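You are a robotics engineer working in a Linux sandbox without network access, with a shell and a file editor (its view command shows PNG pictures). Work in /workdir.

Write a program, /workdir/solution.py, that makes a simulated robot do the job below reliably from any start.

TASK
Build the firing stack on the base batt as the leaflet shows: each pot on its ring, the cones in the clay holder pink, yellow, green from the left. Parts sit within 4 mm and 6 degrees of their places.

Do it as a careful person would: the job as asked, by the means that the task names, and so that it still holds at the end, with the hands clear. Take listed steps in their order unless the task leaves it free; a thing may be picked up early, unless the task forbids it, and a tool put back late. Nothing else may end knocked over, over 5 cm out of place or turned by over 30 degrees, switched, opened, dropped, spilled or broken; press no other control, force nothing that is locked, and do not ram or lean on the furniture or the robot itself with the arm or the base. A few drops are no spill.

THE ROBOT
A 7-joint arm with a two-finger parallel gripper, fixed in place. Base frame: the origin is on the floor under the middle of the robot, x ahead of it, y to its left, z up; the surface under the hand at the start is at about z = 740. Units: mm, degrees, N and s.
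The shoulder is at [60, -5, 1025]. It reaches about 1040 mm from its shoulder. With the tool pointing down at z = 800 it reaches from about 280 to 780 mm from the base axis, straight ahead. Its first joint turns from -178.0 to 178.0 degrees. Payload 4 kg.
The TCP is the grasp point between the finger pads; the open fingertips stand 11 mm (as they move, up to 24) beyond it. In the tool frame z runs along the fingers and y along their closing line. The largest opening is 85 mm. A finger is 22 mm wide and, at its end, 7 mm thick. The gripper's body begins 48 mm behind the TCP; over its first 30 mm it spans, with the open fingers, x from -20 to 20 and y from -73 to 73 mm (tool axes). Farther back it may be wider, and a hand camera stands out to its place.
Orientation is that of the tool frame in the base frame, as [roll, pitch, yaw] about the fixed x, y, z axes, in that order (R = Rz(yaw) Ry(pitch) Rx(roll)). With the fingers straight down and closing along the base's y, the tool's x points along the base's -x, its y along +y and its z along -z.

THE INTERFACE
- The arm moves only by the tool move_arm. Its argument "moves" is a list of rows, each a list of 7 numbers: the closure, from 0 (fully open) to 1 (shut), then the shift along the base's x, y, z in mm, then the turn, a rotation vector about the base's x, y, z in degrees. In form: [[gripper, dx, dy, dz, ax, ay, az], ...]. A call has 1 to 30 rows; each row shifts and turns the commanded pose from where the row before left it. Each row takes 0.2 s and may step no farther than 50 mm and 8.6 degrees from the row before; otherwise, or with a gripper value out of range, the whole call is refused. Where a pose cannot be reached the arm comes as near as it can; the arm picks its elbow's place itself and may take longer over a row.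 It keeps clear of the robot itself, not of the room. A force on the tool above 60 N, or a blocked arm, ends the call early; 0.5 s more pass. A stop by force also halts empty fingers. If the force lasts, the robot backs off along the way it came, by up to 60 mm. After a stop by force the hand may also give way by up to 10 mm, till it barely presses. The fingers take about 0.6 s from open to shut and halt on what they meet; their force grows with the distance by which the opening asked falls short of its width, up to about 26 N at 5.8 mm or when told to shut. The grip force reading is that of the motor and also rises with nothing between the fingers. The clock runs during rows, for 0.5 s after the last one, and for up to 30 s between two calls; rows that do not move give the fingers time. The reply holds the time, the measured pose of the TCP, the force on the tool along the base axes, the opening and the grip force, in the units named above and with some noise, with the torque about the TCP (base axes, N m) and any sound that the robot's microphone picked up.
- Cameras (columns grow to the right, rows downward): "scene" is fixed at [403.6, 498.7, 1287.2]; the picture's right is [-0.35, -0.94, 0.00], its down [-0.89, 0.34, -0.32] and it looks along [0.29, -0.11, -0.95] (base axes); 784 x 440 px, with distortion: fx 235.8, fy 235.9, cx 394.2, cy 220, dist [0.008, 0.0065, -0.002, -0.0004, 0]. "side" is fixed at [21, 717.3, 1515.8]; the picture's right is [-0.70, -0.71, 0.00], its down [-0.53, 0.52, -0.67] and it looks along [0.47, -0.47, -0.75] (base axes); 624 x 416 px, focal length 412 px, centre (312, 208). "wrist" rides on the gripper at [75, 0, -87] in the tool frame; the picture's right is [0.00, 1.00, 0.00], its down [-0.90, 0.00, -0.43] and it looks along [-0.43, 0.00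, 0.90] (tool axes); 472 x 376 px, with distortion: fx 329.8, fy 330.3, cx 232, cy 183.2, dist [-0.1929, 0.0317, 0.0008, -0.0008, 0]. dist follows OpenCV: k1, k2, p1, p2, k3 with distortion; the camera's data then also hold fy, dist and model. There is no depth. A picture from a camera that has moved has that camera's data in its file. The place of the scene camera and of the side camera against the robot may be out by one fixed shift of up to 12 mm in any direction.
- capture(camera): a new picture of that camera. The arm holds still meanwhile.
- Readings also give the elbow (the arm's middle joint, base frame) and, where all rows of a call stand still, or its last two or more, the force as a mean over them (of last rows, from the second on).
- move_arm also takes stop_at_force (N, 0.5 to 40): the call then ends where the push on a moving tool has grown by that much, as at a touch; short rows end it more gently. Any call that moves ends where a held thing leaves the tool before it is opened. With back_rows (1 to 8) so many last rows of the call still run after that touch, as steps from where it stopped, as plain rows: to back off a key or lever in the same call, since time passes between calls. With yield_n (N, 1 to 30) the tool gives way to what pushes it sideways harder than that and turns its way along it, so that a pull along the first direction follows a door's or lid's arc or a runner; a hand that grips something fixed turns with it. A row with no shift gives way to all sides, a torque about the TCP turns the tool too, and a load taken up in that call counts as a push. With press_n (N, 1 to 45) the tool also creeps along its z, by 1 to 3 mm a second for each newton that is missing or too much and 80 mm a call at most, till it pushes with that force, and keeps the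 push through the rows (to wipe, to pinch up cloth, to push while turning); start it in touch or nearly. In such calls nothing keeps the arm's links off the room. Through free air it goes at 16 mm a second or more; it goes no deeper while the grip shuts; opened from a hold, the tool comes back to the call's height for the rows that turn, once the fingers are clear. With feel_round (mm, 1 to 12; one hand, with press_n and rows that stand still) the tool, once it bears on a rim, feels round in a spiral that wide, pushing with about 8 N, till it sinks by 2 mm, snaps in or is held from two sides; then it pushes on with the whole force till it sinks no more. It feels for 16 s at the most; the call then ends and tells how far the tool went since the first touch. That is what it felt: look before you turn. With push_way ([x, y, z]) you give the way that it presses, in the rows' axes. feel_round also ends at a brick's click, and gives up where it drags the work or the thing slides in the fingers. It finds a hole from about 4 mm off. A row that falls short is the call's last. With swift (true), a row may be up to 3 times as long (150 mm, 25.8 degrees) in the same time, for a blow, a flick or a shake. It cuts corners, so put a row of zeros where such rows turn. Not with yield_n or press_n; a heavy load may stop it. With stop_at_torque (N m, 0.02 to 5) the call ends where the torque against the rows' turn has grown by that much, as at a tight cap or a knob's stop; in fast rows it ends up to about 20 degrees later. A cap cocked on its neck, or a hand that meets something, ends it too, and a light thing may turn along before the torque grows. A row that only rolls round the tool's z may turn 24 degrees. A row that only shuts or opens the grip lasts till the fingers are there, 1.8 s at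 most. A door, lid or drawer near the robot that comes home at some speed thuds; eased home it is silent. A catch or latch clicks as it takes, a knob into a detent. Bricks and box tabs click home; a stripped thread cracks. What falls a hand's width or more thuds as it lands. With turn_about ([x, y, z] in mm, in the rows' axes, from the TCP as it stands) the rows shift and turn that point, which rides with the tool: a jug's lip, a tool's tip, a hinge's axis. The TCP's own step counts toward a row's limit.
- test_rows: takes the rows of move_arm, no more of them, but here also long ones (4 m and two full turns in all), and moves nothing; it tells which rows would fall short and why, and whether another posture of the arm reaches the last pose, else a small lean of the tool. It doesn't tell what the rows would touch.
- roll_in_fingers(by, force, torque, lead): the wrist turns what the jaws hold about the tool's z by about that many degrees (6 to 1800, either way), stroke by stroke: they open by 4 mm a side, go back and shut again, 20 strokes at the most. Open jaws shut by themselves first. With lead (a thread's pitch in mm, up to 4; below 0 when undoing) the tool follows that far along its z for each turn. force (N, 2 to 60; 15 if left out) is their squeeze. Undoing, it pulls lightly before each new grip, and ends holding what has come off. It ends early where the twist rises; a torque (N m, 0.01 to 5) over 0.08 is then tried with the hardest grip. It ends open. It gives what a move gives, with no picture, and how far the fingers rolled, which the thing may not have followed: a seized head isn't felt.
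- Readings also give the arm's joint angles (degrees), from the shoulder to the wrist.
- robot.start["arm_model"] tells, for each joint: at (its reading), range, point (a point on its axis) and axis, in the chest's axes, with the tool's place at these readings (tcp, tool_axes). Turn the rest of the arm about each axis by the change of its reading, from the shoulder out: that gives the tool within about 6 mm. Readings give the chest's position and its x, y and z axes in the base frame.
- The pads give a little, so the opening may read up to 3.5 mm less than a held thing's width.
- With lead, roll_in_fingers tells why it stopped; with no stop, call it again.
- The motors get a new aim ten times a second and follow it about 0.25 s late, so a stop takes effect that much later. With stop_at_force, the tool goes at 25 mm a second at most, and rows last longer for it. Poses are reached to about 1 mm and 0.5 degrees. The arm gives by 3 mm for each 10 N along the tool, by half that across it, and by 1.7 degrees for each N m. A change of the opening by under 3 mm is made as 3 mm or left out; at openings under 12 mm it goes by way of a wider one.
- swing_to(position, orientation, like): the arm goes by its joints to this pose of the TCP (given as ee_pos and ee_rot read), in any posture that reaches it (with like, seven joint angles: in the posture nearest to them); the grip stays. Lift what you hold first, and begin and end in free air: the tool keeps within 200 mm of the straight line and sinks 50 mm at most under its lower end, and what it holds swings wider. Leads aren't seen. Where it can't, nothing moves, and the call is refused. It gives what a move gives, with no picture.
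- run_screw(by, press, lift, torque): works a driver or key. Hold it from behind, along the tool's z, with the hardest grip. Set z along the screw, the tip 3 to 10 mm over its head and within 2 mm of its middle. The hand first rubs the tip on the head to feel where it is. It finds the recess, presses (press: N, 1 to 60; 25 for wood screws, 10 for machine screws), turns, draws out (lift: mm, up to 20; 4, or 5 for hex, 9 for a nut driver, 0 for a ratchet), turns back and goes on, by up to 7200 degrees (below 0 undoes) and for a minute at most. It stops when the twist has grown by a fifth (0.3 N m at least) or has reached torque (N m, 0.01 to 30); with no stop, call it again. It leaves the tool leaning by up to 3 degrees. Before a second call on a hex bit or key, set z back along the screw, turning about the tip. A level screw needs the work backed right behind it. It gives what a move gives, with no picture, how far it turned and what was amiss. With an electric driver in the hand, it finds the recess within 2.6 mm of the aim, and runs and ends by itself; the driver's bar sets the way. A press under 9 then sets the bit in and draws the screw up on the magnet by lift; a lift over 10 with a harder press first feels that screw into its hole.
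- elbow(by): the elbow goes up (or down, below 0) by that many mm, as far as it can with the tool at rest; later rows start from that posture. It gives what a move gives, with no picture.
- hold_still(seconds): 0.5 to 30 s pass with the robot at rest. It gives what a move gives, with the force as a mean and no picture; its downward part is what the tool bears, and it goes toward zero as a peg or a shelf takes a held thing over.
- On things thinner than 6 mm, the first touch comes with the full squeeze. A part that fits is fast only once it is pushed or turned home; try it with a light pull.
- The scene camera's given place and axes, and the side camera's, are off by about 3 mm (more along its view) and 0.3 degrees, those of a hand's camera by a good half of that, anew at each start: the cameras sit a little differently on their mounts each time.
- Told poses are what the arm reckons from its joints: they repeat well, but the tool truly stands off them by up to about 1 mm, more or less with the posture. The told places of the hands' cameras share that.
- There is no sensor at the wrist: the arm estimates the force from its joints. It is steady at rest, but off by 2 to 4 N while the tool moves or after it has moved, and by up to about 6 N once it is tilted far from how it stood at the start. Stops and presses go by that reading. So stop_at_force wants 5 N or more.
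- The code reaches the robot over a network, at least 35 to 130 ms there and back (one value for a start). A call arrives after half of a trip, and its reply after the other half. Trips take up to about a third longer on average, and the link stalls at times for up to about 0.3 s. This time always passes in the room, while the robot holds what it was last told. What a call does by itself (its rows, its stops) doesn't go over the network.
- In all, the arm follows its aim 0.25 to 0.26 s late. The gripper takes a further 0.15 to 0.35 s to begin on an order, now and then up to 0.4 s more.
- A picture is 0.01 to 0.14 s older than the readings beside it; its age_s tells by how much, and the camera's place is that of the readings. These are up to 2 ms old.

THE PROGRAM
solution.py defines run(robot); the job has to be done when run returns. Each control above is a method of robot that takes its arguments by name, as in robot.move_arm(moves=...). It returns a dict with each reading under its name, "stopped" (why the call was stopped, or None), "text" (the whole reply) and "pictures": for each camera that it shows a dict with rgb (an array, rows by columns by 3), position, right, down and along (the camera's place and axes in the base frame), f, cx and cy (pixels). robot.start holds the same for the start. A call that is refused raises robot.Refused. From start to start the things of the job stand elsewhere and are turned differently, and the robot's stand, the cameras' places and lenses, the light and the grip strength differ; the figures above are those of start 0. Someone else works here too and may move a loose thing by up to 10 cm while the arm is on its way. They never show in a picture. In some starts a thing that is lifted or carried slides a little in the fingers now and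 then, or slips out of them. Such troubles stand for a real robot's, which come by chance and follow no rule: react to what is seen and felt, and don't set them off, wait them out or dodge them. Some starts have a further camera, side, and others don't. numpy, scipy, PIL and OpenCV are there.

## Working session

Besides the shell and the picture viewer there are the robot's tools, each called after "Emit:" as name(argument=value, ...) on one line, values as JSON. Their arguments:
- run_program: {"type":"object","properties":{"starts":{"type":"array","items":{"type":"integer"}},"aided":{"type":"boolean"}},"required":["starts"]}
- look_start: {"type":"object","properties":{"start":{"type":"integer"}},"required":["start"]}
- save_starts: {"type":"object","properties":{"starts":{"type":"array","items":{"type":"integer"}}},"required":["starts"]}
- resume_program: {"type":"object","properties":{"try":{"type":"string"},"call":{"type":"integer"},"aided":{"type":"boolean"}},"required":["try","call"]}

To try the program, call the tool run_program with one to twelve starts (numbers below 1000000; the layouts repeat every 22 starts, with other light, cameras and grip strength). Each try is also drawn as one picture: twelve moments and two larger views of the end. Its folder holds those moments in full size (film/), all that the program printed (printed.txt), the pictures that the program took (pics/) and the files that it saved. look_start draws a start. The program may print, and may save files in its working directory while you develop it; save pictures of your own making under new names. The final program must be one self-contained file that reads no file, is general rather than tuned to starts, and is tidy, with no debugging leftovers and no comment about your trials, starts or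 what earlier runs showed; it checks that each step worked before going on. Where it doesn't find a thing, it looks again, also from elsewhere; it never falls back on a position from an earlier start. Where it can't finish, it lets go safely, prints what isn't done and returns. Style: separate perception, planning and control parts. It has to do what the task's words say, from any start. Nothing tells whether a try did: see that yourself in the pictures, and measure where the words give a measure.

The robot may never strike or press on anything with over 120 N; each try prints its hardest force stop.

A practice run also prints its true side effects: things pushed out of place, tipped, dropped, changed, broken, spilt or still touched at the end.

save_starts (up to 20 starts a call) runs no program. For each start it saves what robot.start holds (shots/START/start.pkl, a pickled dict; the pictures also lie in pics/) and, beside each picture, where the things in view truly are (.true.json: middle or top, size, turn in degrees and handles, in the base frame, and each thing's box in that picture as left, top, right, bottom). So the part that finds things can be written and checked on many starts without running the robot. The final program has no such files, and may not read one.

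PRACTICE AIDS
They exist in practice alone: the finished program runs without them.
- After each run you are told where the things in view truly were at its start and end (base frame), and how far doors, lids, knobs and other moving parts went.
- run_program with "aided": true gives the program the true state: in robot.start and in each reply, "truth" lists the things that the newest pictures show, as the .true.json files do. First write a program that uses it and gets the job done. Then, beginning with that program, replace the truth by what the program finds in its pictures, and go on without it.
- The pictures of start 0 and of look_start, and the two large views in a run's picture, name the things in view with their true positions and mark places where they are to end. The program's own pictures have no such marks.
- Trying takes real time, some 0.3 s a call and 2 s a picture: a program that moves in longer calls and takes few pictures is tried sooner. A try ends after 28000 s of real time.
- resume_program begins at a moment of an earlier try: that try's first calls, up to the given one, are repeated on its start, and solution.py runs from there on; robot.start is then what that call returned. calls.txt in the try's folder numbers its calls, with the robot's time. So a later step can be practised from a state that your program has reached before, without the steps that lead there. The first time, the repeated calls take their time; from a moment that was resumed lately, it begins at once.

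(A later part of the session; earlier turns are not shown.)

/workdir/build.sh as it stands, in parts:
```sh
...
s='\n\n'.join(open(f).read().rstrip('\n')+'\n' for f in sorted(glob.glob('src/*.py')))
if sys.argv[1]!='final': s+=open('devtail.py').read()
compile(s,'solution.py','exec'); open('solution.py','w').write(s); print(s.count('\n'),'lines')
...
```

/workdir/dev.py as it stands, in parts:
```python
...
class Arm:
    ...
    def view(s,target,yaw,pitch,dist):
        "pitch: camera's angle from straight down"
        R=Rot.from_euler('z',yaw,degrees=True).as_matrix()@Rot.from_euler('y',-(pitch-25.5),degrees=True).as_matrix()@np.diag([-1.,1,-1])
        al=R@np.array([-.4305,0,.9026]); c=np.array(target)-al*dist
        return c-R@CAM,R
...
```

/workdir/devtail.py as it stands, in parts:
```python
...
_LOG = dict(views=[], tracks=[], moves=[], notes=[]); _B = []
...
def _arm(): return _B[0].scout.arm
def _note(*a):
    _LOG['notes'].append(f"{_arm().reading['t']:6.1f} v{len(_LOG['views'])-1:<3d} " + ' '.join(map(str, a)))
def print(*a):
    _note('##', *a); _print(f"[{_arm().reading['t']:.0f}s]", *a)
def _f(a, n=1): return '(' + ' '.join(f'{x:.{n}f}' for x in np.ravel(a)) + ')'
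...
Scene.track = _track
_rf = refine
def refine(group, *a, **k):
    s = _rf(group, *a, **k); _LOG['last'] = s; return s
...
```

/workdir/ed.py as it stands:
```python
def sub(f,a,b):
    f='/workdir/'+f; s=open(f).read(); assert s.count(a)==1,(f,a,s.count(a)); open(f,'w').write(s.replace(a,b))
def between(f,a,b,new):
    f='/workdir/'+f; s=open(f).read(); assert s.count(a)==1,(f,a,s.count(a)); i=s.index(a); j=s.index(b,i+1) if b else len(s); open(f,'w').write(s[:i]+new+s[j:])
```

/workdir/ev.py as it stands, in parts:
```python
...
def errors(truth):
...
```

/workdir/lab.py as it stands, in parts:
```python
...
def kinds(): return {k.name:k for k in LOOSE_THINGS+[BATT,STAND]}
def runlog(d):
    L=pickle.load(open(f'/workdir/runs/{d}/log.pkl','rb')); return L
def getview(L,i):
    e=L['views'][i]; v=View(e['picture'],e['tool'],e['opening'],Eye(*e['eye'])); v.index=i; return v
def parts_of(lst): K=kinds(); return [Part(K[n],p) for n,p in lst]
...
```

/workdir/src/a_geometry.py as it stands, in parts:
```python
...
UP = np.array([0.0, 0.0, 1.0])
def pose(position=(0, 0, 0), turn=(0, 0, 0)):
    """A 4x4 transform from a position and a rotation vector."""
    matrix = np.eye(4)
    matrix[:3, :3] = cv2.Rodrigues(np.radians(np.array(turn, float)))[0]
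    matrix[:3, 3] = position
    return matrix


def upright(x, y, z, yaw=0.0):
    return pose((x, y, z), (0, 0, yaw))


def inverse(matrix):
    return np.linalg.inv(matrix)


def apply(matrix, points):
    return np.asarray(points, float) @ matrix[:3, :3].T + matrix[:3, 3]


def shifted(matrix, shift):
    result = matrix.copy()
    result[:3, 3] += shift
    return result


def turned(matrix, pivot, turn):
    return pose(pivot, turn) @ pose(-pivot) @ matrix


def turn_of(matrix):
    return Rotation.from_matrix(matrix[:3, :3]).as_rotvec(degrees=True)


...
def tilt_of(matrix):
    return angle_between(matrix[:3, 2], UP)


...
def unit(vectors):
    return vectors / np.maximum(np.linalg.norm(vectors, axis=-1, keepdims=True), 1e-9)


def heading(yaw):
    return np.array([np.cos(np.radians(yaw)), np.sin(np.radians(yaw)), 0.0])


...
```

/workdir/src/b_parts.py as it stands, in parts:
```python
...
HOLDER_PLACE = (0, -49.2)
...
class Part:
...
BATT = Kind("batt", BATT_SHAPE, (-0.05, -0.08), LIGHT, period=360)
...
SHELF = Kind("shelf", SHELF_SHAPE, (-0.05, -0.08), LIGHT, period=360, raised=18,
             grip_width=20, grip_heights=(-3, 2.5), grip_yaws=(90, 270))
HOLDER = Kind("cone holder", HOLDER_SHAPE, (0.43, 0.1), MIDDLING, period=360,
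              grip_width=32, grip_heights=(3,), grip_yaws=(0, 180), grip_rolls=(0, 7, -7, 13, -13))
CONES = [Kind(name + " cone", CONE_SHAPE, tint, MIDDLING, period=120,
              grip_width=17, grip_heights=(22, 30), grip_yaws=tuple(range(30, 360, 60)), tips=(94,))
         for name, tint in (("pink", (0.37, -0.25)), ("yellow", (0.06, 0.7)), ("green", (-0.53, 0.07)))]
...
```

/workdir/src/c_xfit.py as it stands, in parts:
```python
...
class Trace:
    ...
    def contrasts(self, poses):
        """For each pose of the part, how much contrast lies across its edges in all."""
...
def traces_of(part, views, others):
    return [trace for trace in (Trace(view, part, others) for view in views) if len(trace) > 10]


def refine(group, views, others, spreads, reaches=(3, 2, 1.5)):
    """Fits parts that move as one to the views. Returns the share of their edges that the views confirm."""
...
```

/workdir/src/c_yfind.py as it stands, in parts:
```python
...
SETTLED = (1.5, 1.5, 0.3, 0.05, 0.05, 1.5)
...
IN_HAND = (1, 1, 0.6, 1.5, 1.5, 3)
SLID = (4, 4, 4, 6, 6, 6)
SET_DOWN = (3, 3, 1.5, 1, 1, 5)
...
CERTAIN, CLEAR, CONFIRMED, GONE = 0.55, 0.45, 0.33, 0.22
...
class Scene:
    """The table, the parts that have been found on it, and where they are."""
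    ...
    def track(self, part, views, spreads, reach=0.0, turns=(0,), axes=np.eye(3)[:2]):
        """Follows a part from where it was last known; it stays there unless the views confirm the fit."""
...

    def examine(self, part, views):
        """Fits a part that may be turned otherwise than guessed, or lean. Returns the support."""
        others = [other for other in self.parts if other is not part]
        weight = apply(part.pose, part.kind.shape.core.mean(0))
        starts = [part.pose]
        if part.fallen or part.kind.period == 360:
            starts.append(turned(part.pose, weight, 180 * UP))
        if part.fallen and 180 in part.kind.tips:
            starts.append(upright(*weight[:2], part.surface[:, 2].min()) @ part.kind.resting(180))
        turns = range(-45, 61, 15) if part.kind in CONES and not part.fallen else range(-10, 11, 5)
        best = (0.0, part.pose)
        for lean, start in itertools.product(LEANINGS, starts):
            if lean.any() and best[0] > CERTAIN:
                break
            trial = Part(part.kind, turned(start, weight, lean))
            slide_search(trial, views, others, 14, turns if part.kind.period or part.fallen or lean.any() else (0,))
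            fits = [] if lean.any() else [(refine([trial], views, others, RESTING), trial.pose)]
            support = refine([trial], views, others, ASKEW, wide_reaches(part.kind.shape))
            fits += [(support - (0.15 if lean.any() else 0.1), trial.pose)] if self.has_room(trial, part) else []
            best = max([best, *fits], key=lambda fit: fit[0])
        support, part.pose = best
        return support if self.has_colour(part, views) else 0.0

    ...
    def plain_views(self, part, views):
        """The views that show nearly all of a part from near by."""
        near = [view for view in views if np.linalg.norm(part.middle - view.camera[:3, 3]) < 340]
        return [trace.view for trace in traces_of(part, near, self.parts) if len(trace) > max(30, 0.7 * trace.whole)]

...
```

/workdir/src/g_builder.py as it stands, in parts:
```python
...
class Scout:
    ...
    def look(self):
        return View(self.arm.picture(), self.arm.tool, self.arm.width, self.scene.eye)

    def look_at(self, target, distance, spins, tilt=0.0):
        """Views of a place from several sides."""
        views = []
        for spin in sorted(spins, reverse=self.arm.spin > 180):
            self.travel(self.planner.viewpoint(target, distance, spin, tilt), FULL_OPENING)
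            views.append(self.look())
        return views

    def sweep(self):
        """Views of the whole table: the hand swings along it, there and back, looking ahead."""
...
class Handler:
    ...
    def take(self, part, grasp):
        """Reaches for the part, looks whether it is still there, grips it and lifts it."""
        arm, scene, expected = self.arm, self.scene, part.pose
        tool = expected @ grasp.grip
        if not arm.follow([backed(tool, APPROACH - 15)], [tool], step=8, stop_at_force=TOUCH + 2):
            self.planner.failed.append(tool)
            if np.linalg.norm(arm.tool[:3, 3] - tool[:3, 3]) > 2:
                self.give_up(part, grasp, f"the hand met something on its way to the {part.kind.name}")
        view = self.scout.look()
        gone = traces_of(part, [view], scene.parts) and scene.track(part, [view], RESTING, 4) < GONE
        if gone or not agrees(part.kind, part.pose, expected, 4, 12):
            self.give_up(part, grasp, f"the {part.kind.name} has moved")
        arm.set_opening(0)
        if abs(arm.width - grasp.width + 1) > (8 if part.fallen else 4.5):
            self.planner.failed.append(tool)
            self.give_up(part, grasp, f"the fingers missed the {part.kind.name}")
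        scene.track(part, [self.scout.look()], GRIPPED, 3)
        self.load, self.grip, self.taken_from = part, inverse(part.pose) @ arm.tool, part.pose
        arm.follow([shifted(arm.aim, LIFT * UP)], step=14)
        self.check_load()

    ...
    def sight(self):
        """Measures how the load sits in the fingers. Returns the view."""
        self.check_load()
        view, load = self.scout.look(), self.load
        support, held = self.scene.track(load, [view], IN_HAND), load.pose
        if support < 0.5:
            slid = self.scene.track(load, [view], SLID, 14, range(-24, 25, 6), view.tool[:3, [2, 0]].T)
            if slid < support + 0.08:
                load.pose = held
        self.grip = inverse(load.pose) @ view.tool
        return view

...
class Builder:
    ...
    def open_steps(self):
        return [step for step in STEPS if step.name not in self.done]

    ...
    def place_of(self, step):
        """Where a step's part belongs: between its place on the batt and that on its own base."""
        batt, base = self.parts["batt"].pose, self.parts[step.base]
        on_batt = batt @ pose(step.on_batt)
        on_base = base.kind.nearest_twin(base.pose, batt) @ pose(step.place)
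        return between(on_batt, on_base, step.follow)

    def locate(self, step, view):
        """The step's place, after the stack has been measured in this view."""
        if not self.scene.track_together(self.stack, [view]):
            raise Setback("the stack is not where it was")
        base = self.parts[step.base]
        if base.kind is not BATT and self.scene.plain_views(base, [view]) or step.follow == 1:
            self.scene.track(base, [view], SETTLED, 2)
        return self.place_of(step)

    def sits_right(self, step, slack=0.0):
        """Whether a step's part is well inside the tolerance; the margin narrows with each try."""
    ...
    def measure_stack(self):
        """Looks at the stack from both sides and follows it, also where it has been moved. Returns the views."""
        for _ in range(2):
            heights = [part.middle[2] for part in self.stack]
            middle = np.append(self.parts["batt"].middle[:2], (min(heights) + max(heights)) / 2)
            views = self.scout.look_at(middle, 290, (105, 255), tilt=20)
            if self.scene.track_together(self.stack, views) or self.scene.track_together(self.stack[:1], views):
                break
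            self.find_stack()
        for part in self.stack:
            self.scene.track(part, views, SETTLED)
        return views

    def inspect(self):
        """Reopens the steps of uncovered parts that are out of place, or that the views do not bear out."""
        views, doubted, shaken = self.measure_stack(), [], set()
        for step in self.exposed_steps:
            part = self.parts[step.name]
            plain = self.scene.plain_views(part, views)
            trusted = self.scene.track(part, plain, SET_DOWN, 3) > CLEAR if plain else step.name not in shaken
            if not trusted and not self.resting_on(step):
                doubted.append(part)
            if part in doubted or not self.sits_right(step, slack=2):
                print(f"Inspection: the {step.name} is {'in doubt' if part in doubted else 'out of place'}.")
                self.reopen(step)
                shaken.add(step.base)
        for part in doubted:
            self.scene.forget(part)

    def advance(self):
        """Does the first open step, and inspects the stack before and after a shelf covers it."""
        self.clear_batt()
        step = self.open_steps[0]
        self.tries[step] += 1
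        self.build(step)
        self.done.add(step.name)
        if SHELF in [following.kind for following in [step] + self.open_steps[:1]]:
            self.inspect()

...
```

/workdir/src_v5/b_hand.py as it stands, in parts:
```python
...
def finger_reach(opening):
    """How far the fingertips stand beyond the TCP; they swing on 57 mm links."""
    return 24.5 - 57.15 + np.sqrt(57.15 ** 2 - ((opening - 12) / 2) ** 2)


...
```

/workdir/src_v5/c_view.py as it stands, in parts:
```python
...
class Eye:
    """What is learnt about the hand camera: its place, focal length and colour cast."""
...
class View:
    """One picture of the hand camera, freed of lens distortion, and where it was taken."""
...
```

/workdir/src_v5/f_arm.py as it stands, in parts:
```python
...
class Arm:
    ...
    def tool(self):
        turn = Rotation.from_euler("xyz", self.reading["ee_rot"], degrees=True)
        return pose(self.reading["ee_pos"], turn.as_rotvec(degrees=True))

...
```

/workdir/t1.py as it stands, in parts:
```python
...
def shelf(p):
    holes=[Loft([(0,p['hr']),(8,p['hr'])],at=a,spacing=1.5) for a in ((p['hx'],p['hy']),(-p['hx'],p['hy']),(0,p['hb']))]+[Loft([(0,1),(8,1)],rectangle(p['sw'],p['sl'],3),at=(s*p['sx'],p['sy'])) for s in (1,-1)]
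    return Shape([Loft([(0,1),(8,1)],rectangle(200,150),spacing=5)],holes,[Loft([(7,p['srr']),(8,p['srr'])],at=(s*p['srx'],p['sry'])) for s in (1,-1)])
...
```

View /workdir/v/a.png

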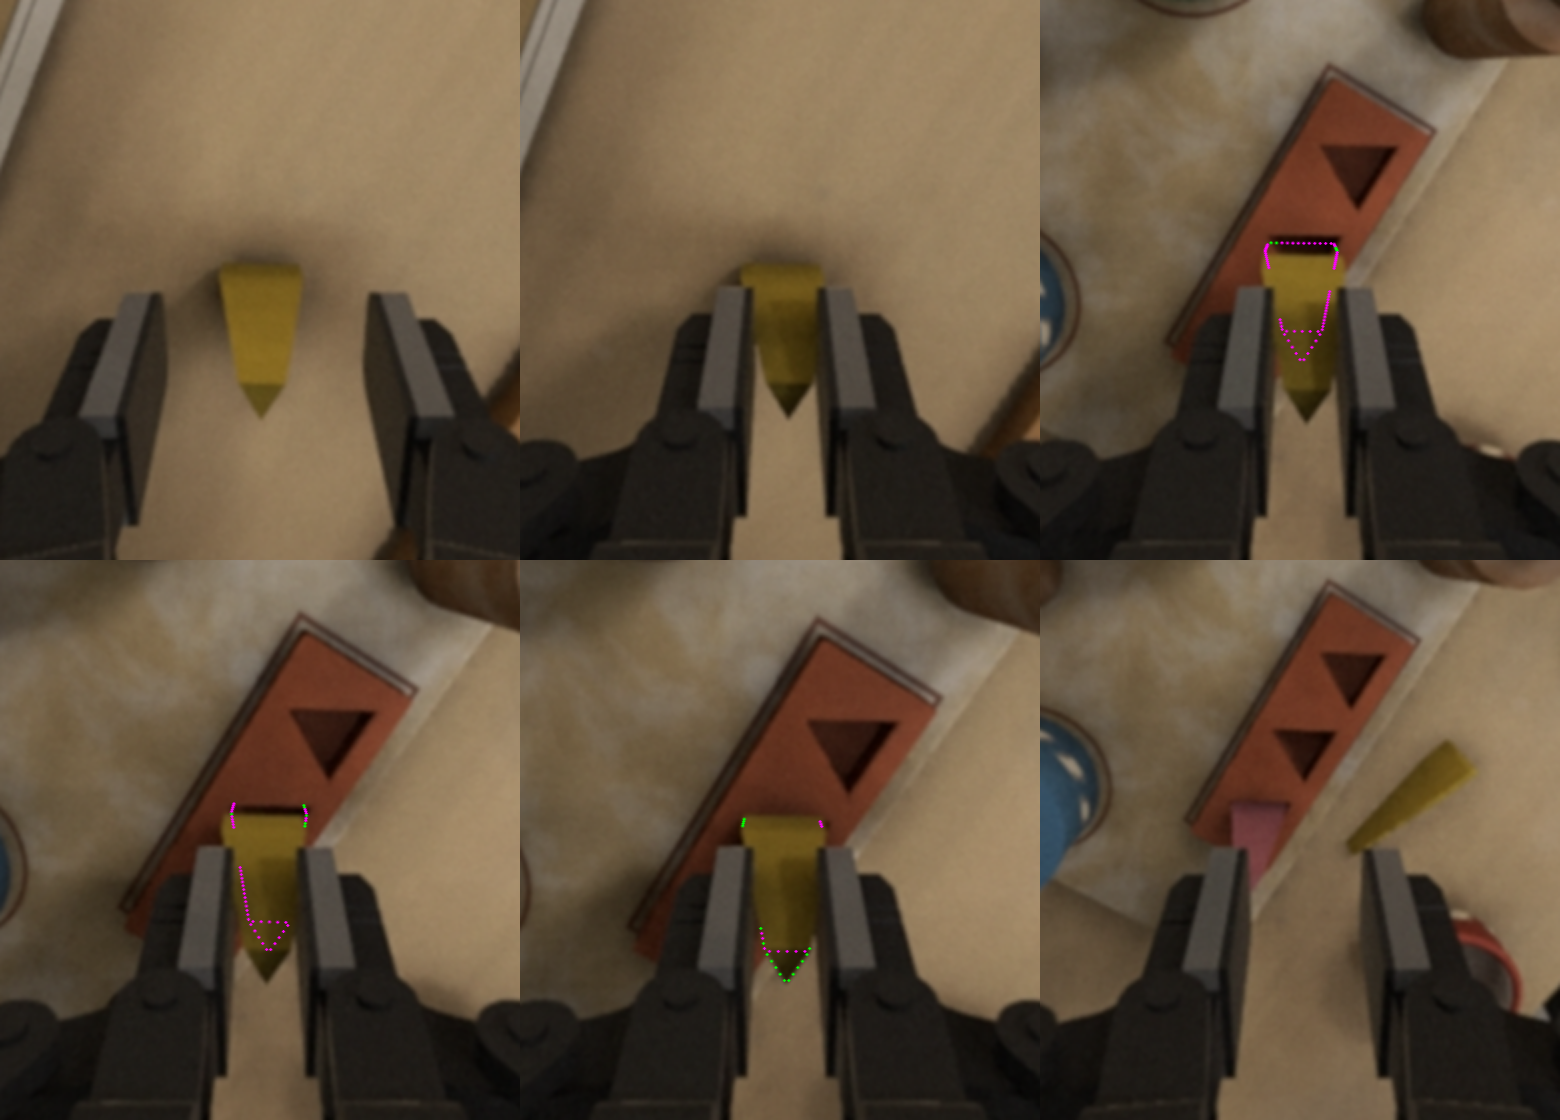

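```bash
cd /workdir && cat > t50.py <<'E'
from ev import *
TN={'pink cone':'firing cone','yellow cone':'firing cone','green cone':'firing cone','tall prop':'tall kiln prop','short prop':'short kiln prop','jar':'salt jar','lid':'salt jar lid','vase':'bud vase','cone holder':'cone holder','shelf':'slotted shelf','dish':'drip dish'}
K=kinds(); cases=[]
def true_mid(v,kind,near):
    c=[t for t in v['truth'] or [] if t['name']==TN.get(kind)]
    if not c: return None
    t=min(c,key=lambda t:np.linalg.norm(np.array(t['centre'])-near)); m=np.array(t['centre'],float)
    if 'cone'==kind[-4:]: m=m-2.75*heading(t['yaw']+90)
    return (m,t['tilt']) if np.linalg.norm(m-near)<25 else None
if __name__=='__main__':
  for d in sorted(sum([glob.glob(f'runs/{a}_*') for a in sys.argv[1:]],[])):
    try: L=runlog(d[5:])
    except Exception: continue
    T=L['tracks']
    for j,t in enumerate(T):
        if t['by']=='sight' and tuple(t['spreads'])==IN_HAND and tilt_of(t['before'])<30:
            mid=lambda P:apply(P,K[t['kind']].shape.middle)
            tm=true_mid(L['views'][t['view']],t['kind'],mid(t['before']))
            if tm is None: continue
            n=T[j+1] if j+1<len(T) and T[j+1]['by']=='sight' and T[j+1]['view']==t['view'] and tuple(T[j+1]['spreads'])!=IN_HAND else None
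            fin=n['after'] if n and n['support']>=t['support']+.08 else t['after']
            e0,e1=mid(t['before'])-tm[0],mid(fin)-tm[0]
            first=not(j and any(x['by']=='sight' and x['view']==t['view']-1 for x in T[max(j-6,0):j]))
            cases.append(dict(run=d[5:],view=t['view'],kind=t['kind'],before=t['before'],truth=tm,e0=e0,e1=e1,s=t['support'],s2=n and n['support'],first=first,entry=L['views'][t['view']] if (first or n) else None,table=None))
            if first and np.linalg.norm(e0)>3 or np.linalg.norm(e1)>3 and first:
                print(d[5:],t['view'],t['kind'],'prior err',e0.round(1),'true tilt',tm[1],'fit err',e1.round(1),'tilt',round(tilt_of(fin)),f"s {t['support']:.2f}",n and round(n['support'],2),'w',L['views'][t['view']-1]['opening'],L['views'][t['view']]['opening'])
  print(len(cases)); pickle.dump([c for c in cases if c['entry']],open('sights.pkl','wb'))
E
python3 t50.py 026 027 028 029 030 031 032 033 034 035; ls runs | cut -d_ -f1 | uniq -c | tail -12 | xargs
```

```text
031_start2211 77 tall prop prior err [-1.4  0.1  3.1] true tilt 0 fit err [-1.1  0.1  3. ] tilt 1 s 0.56 None w 26.7 26.7
031_start2211 140 short prop prior err [-0.4  1.5 13.7] true tilt 1 fit err [-0.4  1.5 -0.4] tilt 0 s 0.34 0.75 w 26.7 26.7
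031_start3305 74 tall prop prior err [-0.1  0.9  2.9] true tilt 1 fit err [-0.4  0.3  2.6] tilt 0 s 0.67 None w 26.9 26.9
031_start3305 134 short prop prior err [-0.9  0.2 14.9] true tilt 2 fit err [-0.8  1.   0.5] tilt 2 s 0.23 0.74 w 26.9 26.9
031_start4409 16 cone holder prior err [-1.8 -0.2  2.9] true tilt 1 fit err [-1.4 -0.1  1.5] tilt 1 s 0.82 None w 31.9 31.9
031_start4409 88 shelf prior err [-1.3  0.2  7.5] true tilt 0 fit err [-1.3  0.4 -0.1] tilt 1 s 0.19 0.72 w 19.9 19.9
031_start66018 74 tall prop prior err [1.  0.7 4.1] true tilt 0 fit err [0.9 0.5 4.1] tilt 0 s 0.55 None w 26.8 26.8
031_start770013 25 pink cone prior err [-1.6  0.9  0.2] true tilt 3 fit err [-2.1  1.5 -2.3] tilt 1 s 0.45 0.59 w 16.0 16.0
031_start770013 95 tall prop prior err [ 0.4  0.1 19. ] true tilt 1 fit err [-0.6  1.1 -0.1] tilt 1 s 0.36 0.68 w 26.9 26.9
032_start2203 178 tall prop prior err [-3.8 -0.8  2.7] true tilt 2 fit err [-3.2 -0.6  2.3] tilt 1 s 0.67 None w 26.8 26.8
032_start2203 362 shelf prior err [-1.8  0.   3.2] true tilt 20 fit err [-1.4  0.4 -0.1] tilt 20 s 0.10 0.34 w 19.9 19.9
032_start2205 188 tall prop prior err [ -1.6   1.  -16.6] true tilt 0 fit err [ 1.4 -1.9 -4.3] tilt 6 s 0.25 0.41 w 26.7 26.7
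032_start4402 127 jar prior err [ 1.7  3.9 -2. ] true tilt 23 fit err [0.9 0.4 1.2] tilt 23 s 0.18 0.72 w 52.1 52.1
032_start770019 77 tall prop prior err [-0.7 -0.1  3.2] true tilt 0 fit err [-1.2 -0.2 -0.7] tilt 0 s 0.39 0.53 w 26.9 26.9
032_start770019 173 short prop prior err [ 0.3 -0.2  3.7] true tilt 0 fit err [ 0.3 -0.2  0.3] tilt 1 s 0.47 0.64 w 26.9 26.9
033_start3303 303 lid prior err [ 2.1 -0.4  4.1] true tilt 8 fit err [-0.7 -0.6  1.4] tilt 8 s 0.16 0.57 w 18.0 18.0
033_start3304 192 short prop prior err [-1.2 -0.2  2.9] true tilt 0 fit err [-1.5 -0.2 -0.1] tilt 0 s 0.39 0.62 w 26.6 26.6
033_start3307 35 yellow cone prior err [0.8 0.5 3.1] true tilt 1 fit err [0.6 0.  3. ] tilt 1 s 0.66 None w 14.1 13.3
034_start3304 139 shelf prior err [-0.8 -0.7  4.4] true tilt 0 fit err [-0.8 -0.6  0.4] tilt 0 s 0.35 0.71 w 20.0 20.0
034_start3308 154 tall prop prior err [-1.3  0.9  3.7] true tilt 0 fit err [-1.2  0.7  3.6] tilt 1 s 0.54 None w 26.7 26.7
035_start1100 96 shelf prior err [-1.1 -0.1  6.4] true tilt 0 fit err [-1.2 -0.1  1.1] tilt 0 s 0.18 0.7 w 20.0 20.0
035_start1102 38 green cone prior err [-0.8 -1.3  2.4] true tilt 1 fit err [ -0.9  -1.8 -12.6] tilt 6 s 0.29 0.53 w 16.0 14.8
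035_start1104 128 yellow cone prior err [-1.1  0.1  0.6] true tilt 3 fit err [-3.3  1.  -6.6] tilt 6 s 0.42 0.71 w 13.6 13.2
035_start1109 38 green cone prior err [-0.9 -1.   3.2] true tilt 1 fit err [2.9 2.3 3.5] tilt 7 s 0.23 0.44 w 15.6 14.9
035_start1109 48 jar prior err [-0.9  2.7  1.3] true tilt 0 fit err [-0.3  1.9  1.2] tilt 0 s 0.68 None w 51.1 50.4
035_start1110 75 tall prop prior err [0.1 0.8 4.2] true tilt 0 fit err [0.  0.8 4.1] tilt 1 s 0.58 None w 26.9 26.9
035_start1110 137 short prop prior err [0.7 0.3 3.5] true tilt 0 fit err [0.5 0.1 3.3] tilt 1 s 0.52 None w 26.9 26.9
1855
2 019 3 020 2 021 1 022 3 023 3 024 12 025 12 031 4 032 8 033 6 034 12 035
```

```bash
cd /workdir && cat > t51.py <<'E'
from ev import *
from multiprocessing import Pool
K=kinds(); C=pickle.load(open('sights.pkl','rb'))
def scene_for(c):
    e=c['entry']; v=View(e['picture'],e['tool'],e['opening'],Eye(*e['eye'])); S=Scene(); S.parts=parts_of(e['parts'])
    load=min([p for p in S.parts if p.kind.name==c['kind']],key=lambda p:np.linalg.norm(p.pose[:3,3]-c['before'][:3,3]))
    return S,v,load
def old(S,view,load):
    support, held = S.track(load, [view], IN_HAND), load.pose
    if support < 0.5:
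        slid = S.track(load, [view], SLID, 14, range(-24, 25, 6), view.tool[:3, [2, 0]].T)
        if slid < support + 0.08: load.pose = held
def hyp(S,view,load,thr=0.65,pen=0.004,penturn=0.004,spreads=IN_HAND,margin=0.0,maxcone=6):
    others=[o for o in S.parts if o is not load]; start=load.pose
    best=(refine([load],[view],others,IN_HAND),load.pose)
    if best[0]<thr:
        pivot=apply(view.tool,(0,0,finger_reach(30)-5)); axis=view.tool[:3,1]; sc=[]
        down=unit(-UP+axis*axis[2])
        for d in np.arange(0,maxcone if load.kind in CONES else 22,1.5):
            for a in range(-24,25,2):
                sc.append((d,a,turned(shifted(start,d*down),pivot,a*axis)))
        tr=traces_of(Part(load.kind,start),[view],others)
        if tr:
            s=tr[0].contrasts(np.array([x[2] for x in sc]))/len(tr[0])-np.array([pen*x[0]+penturn*abs(x[1]) for x in sc])*.5
            for i in np.argsort(-s)[:4]:
                t=Part(load.kind,sc[i][2]); r=refine([t],[view],others,spreads)-margin-pen*sc[i][0]-penturn*abs(sc[i][1])
                if r>best[0]: best=(r,t.pose)
    load.pose=best[1] if best[0]>CONFIRMED else start
def scaled(S,view,load):
    support, held = S.track(load, [view], IN_HAND), load.pose
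    if support < 0.6:
        ax=view.tool[:3, [2, 0]].T
        slid = S.track(load, [view], IN_HAND, 3 if load.kind in CONES else 14, range(-24, 25, 3), ax)
        if slid < support + 0.08: load.pose = held
STR=dict(old=old,hyp=hyp,scaled=scaled)
def job(i):
    c=C[i]; S,v,load=scene_for(c); r=np.random.default_rng(i); out={}
    base=c['before']; real=np.linalg.norm(c['e0'])>2.5 or c['s']<.5
    if not real:
        cone=load.kind in CONES
        d=r.uniform(0,4 if cone else 8 if load.kind.name in('shelf','lid','dish','cone holder') else 18); a=r.normal(0,4 if cone else 2)
        base=turned(shifted(base,d*UP),apply(v.tool,(0,0,15)),a*v.tool[:3,1])
    for n,f in STR.items():
        load.pose=base; t=time.time(); f(S,v,load); e=load.middle-c['truth'][0]; out[n]=(np.hypot(*e[:2]),abs(e[2]),abs(tilt_of(load.pose)-c['truth'][1]),time.time()-t)
    return c['kind'][-4:] if c['kind'][-4:] in('cone','prop') else c['kind'],real,out,(c['run'],c['view'])
if __name__=='__main__':
    idx=[i for i,c in enumerate(C) if c['first'] and (c['kind'][-4:]=='cone' or i%3==0 or np.linalg.norm(c['e0'])>2.5 or c['s']<.5)]
    R=Pool(2).map(job,idx)
    for k in sorted({r[0] for r in R}):
        for real in (True,False):
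            X=[r for r in R if r[0]==k and r[1]==real]
            if X: print(k,real,len(X),' | '.join(f"{n} xy {np.mean([r[2][n][0] for r in X]):.1f} z {np.mean([r[2][n][1] for r in X]):.1f} bad {sum(r[2][n][0]>3 or r[2][n][1]>3.5 for r in X)} t {np.mean([r[2][n][3] for r in X]):.1f}" for n in STR))
    for r in R:
        if r[2]['hyp'][0]>3 or r[2]['hyp'][1]>3.5: print(r[0],r[1],r[3],np.round(r[2]['hyp'],1),np.round(r[2]['old'],1))
E
time OMP_NUM_THREADS=1 python3 t51.py
```

```text
cone True 11 old xy 1.9 z 3.1 bad 3 t 0.1 | hyp xy 1.2 z 1.5 bad 0 t 0.0 | scaled xy 1.4 z 1.4 bad 0 t 0.0
cone False 134 old xy 1.4 z 2.1 bad 20 t 0.1 | hyp xy 0.9 z 1.0 bad 1 t 0.0 | scaled xy 1.1 z 1.7 bad 12 t 0.0
cone holder True 3 old xy 0.7 z 1.3 bad 0 t 0.1 | hyp xy 0.8 z 0.8 bad 0 t 0.1 | scaled xy 0.8 z 0.8 bad 0 t 0.4
cone holder False 16 old xy 0.9 z 1.0 bad 0 t 0.3 | hyp xy 0.8 z 0.7 bad 0 t 0.1 | scaled xy 0.9 z 0.8 bad 0 t 0.5
jar True 2 old xy 1.4 z 1.2 bad 0 t 0.1 | hyp xy 3.1 z 1.6 bad 1 t 0.0 | scaled xy 1.5 z 1.2 bad 0 t 0.2
jar False 12 old xy 1.4 z 2.6 bad 2 t 0.2 | hyp xy 1.0 z 1.0 bad 0 t 0.0 | scaled xy 1.0 z 1.0 bad 0 t 0.4
lid True 4 old xy 1.1 z 0.7 bad 0 t 0.2 | hyp xy 1.4 z 1.4 bad 1 t 0.1 | scaled xy 1.1 z 0.8 bad 0 t 0.4
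lid False 17 old xy 0.7 z 1.5 bad 1 t 0.2 | hyp xy 0.7 z 1.2 bad 0 t 0.1 | scaled xy 0.6 z 1.5 bad 0 t 0.4
prop True 19 old xy 1.2 z 1.9 bad 5 t 0.1 | hyp xy 1.2 z 1.7 bad 2 t 0.1 | scaled xy 1.4 z 2.2 bad 3 t 0.3
prop False 67 old xy 1.1 z 0.8 bad 2 t 0.2 | hyp xy 1.1 z 0.6 bad 0 t 0.1 | scaled xy 1.1 z 1.2 bad 4 t 0.4
shelf True 4 old xy 1.3 z 0.4 bad 0 t 0.4 | hyp xy 1.3 z 1.2 bad 0 t 0.1 | scaled xy 1.3 z 0.4 bad 0 t 0.6
shelf False 25 old xy 1.0 z 0.7 bad 0 t 0.3 | hyp xy 1.0 z 0.7 bad 0 t 0.1 | scaled xy 1.0 z 0.8 bad 0 t 0.6
vase False 12 old xy 0.6 z 0.8 bad 0 t 0.3 | hyp xy 0.6 z 0.8 bad 0 t 0.1 | scaled xy 0.6 z 1.0 bad 0 t 0.5
prop True ('032_start2203', 178) [3.3 2.3 1.4 0. ] [3.3 2.3 1.4 0. ]
prop True ('032_start2205', 188) [ 1.9 16.6  0.1  0.1] [2.3 4.3 6.3 0.2]
jar True ('032_start4402', 127) [ 4.3  2.  22.9  0.1] [1.  1.2 0.  0.3]
lid True ('033_start3303', 303) [2.1 4.1 7.7 0.1] [1.  1.4 0.2 0.2]
cone False ('034_start3308', 107) [2.4 4.  0.9 0. ] [2.4 4.  0.9 0. ]
real	1m20.621s
user	2m31.280s
sys	0m2.496s
```

```bash
cd /workdir && cat > t52.py <<'E'
from ev import *
from multiprocessing import Pool
def job(d):
    L=runlog(d[5:]); V=L['views']; r=np.random.default_rng(1); out=[]
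    def err(S,i):
        b=S.parts[0]; h=[p for p in S.parts if p.kind is HOLDER][0]
        try: return (inverse(b.pose)@h.pose)[:2,3]-HOLDER_PLACE-errors(V[i]['truth'])['conehold0'][:2]
        except Exception: return np.full(2,np.nan)
    todo=[('locate',[t['view']]) for t in L['tracks'] if t['by']=='locate' and t['kind']=='cone holder']
    ins=[t['view'] for t in L['tracks'] if t['by']=='measure_stack' and t['kind']=='cone holder'][:1]
    todo+=[('inspect',[i,i+1]) for i in ins]
    for what,idx in todo:
        if idx[-1]+1>=len(V): continue
        views=[getview(L,i) for i in idx]; S=Scene(); S.parts=parts_of(V[idx[-1]+1]['parts'])
        if what=='locate' and V[idx[0]]['by']=='sight':   # the load as it stood in this view
            old=parts_of(V[idx[0]]['parts']); S.parts=[o if o.kind in CONES else p for p,o in zip(S.parts,old)] if len(old)==len(S.parts) else S.parts
        h=[p for p in S.parts if p.kind is HOLDER][0]; b=S.parts[0]
        if b.kind is not BATT: continue
        try: e=errors(V[idx[0]]['truth'])['conehold0']
        except Exception: continue
        if np.linalg.norm(e[:2])>6: continue
        true=b.pose@upright(HOLDER_PLACE[0]+e[0],HOLDER_PLACE[1]+e[1],16)
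        plain=len(S.plain_views(h,views))
        row=[what+'-'+V[idx[0]]['by'],plain]
        for off in (0,2.5):
            start=shifted(true,off*heading(r.uniform(0,360)))
            for reach,sp in ((0,SETTLED),(2,SETTLED),(3,SET_DOWN)):
                h.pose=start; S.track(h,views,sp,reach); row.append(np.linalg.norm(err(S,idx[0])))
        out.append(row)
    return out
if __name__=='__main__':
    R=sum(Pool(2).map(job,sorted(glob.glob('runs/03[1345]_*')+glob.glob('runs/025_*'))),[])
    for k in sorted({(r[0],r[1]) for r in R}):
        X=np.array([r[2:] for r in R if (r[0],r[1])==k]); print(k,len(X),'mean',np.nanmean(X,0),'>2',(X>2).sum(0))
E
time OMP_NUM_THREADS=1 python3 t52.py
```

```text
('inspect-look_at', 0) 11 mean [0.55 0.55 0.59 0.76 0.57 0.59] >2 [0 0 0 0 0 0]
('inspect-look_at', 1) 6 mean [0.68 0.68 0.65 1.41 0.67 0.68] >2 [0 0 0 1 0 0]
('inspect-look_at', 2) 9 mean [0.65 0.65 0.62 0.93 0.64 0.6 ] >2 [0 0 0 1 0 0]
('locate-release', 0) 35 mean [0.64 0.63 0.69 2.19 1.07 1.25] >2 [ 0  0  0 21  6  7]
('locate-release', 1) 110 mean [0.61 0.61 0.61 1.5  0.67 0.69] >2 [ 0  0  0 31  1  1]
('locate-sight', 0) 336 mean [0.54 0.58 0.63 2.39 0.84 0.84] >2 [  0   5   6 262  38  31]
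('locate-sight', 1) 150 mean [0.59 0.59 0.57 2.   0.62 0.58] >2 [ 0  0  0 90  2  0]
real	0m57.225s
user	1m40.873s
sys	0m4.415s
```

```bash
cd /workdir && cat > /tmp/e.py <<'E'
import sys; sys.path.insert(0,'/workdir')
from ed import *
sub('src/c_yfind.py','''    def examine(self, part, views):''','''    def track_held(self, part, view):
        """Follows a part in the fingers, where it may have slid down and swung about their closing line."""
        pads, line = apply(view.tool, (0, 0, finger_reach(30) - 5)), view.tool[:3, 1]
        down, origin = unit(line * line[2] - UP), part.pose
        ways = list(itertools.product(np.arange(0, 6 if part.kind in CONES else 22, 1.5), range(-24, 25, 2)))
        poses = np.array([turned(shifted(origin, slide * down), pads, swing * line) for slide, swing in ways])
        oddness, others = 0.004 * np.abs(ways).sum(1), [other for other in self.parts if other is not part]
        traces = traces_of(part, [view], others)
        best = (refine([part], [view], others, IN_HAND), part.pose)
        if traces and best[0] < 0.65:
            for way in np.argsort(oddness / 2 - traces[0].contrasts(poses) / len(traces[0]))[:4]:
                part.pose = poses[way]
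                support = refine([part], [view], others, IN_HAND) - oddness[way]
                best = max(best, (support, part.pose), key=lambda fit: fit[0])
        part.pose = best[1] if best[0] > CONFIRMED else origin
        if best[0] <= CONFIRMED and part.kind not in CONES:
            self.track(part, [view], KNOCKED, 14, range(-24, 25, 6), view.tool[:3, [2, 0]].T)
        return best[0]

    def examine(self, part, views):''')
sub('src/c_yfind.py','SLID = (4, 4, 4, 6, 6, 6)','KNOCKED = (4, 4, 4, 6, 6, 6)')
between('src/g_builder.py','''        view, load = self.scout.look(), self.load
''','''        return view

    def tool_over''','''        view = self.scout.look()
        self.scene.track_held(self.load, view)
        self.grip = inverse(self.load.pose) @ view.tool
''')
between('src/g_builder.py','''        if base.kind is not BATT and self.scene.plain_views(base, [view]) or step.follow == 1:''','''        return self.place_of(step)

    def sits_right''','''        if base.kind is not BATT and self.scene.plain_views(base, [view]):
            self.scene.track(base, [view], SETTLED, 2)
        elif base.kind is HOLDER:  # no search: half hidden, it looks much like its outline on the batt
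            self.scene.track(base, [view], SETTLED)
''')
sub('src/g_builder.py','''            self.scene.track(part, views, SETTLED)
        return views''','''            self.scene.track(part, views, SETTLED, 2 if part.kind is HOLDER else 0)
        return views''')
sub('src/g_builder.py','''not self.sits_right(step, slack=2):
                print''','''not self.sits_right(step, slack=1.2):
                print''')
sub('src/g_builder.py','''        """Does the first open step, and inspects the stack before and after a shelf covers it."""''','''        """Does the first open step. Inspects the stack once the holder is full, and before and after each shelf."""''')
sub('src/g_builder.py','''        if SHELF in [following.kind for following in [step] + self.open_steps[:1]]:''','''        if step.kind is CONES[-1] or SHELF in [following.kind for following in [step] + self.open_steps[:1]]:''')
sub('devtail.py','''_rf = refine
''','''_th = Scene.track_held
def _theld(self, part, view):
    p0 = part.pose; m0 = part.middle; s = _th(self, part, view)
    _LOG['tracks'].append(dict(view=view.index, kind=part.kind.name, before=p0, after=part.pose, support=s, by='sight', spreads=IN_HAND))
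    _note('  held', part.kind.name, f's{s:.2f} d', _f(part.middle - m0), _f(turn_of(part.pose @ inverse(p0))), 'w', _arm().width); return s
Scene.track_held = _theld
_rf = refine
''')
E
python3 /tmp/e.py && sed -i 's/SLID/KNOCKED/' t51.py && sed -i 's/STR=dict(old=old,hyp=hyp,scaled=scaled)/STR=dict(old=old,hyp=lambda S,v,l:S.track_held(l,v))/' t51.py && OMP_NUM_THREADS=1 python3 t51.py && ./build.sh
```

```text
cone True 11 old xy 1.9 z 3.1 bad 3 t 0.1 | hyp xy 1.2 z 1.5 bad 0 t 0.0
cone False 134 old xy 1.4 z 2.1 bad 20 t 0.1 | hyp xy 0.9 z 1.0 bad 1 t 0.0
cone holder True 3 old xy 0.7 z 1.3 bad 0 t 0.1 | hyp xy 0.8 z 0.8 bad 0 t 0.2
cone holder False 16 old xy 0.9 z 1.0 bad 0 t 0.3 | hyp xy 0.8 z 0.7 bad 0 t 0.1
jar True 2 old xy 1.4 z 1.2 bad 0 t 0.2 | hyp xy 1.4 z 1.2 bad 0 t 0.2
jar False 12 old xy 1.4 z 2.6 bad 2 t 0.2 | hyp xy 1.0 z 1.0 bad 0 t 0.0
lid True 4 old xy 1.1 z 0.7 bad 0 t 0.3 | hyp xy 1.1 z 0.7 bad 0 t 0.1
lid False 17 old xy 0.7 z 1.5 bad 1 t 0.2 | hyp xy 0.7 z 1.2 bad 0 t 0.1
prop True 19 old xy 1.2 z 1.9 bad 5 t 0.1 | hyp xy 1.2 z 1.1 bad 2 t 0.1
prop False 67 old xy 1.1 z 0.8 bad 2 t 0.2 | hyp xy 1.1 z 0.6 bad 0 t 0.1
shelf True 4 old xy 1.3 z 0.4 bad 0 t 0.4 | hyp xy 1.2 z 0.4 bad 0 t 0.2
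shelf False 25 old xy 1.0 z 0.7 bad 0 t 0.3 | hyp xy 1.0 z 0.7 bad 0 t 0.1
vase False 12 old xy 0.6 z 0.8 bad 0 t 0.3 | hyp xy 0.6 z 0.8 bad 0 t 0.1
prop True ('032_start2203', 178) [3.3 2.3 1.4 0. ] [3.3 2.3 1.4 0. ]
prop True ('032_start2205', 188) [2.3 4.3 6.3 0.3] [2.3 4.3 6.3 0.4]
cone False ('034_start3308', 107) [2.4 4.  0.9 0. ] [2.4 4.  0.9 0. ]
2027 lines
```

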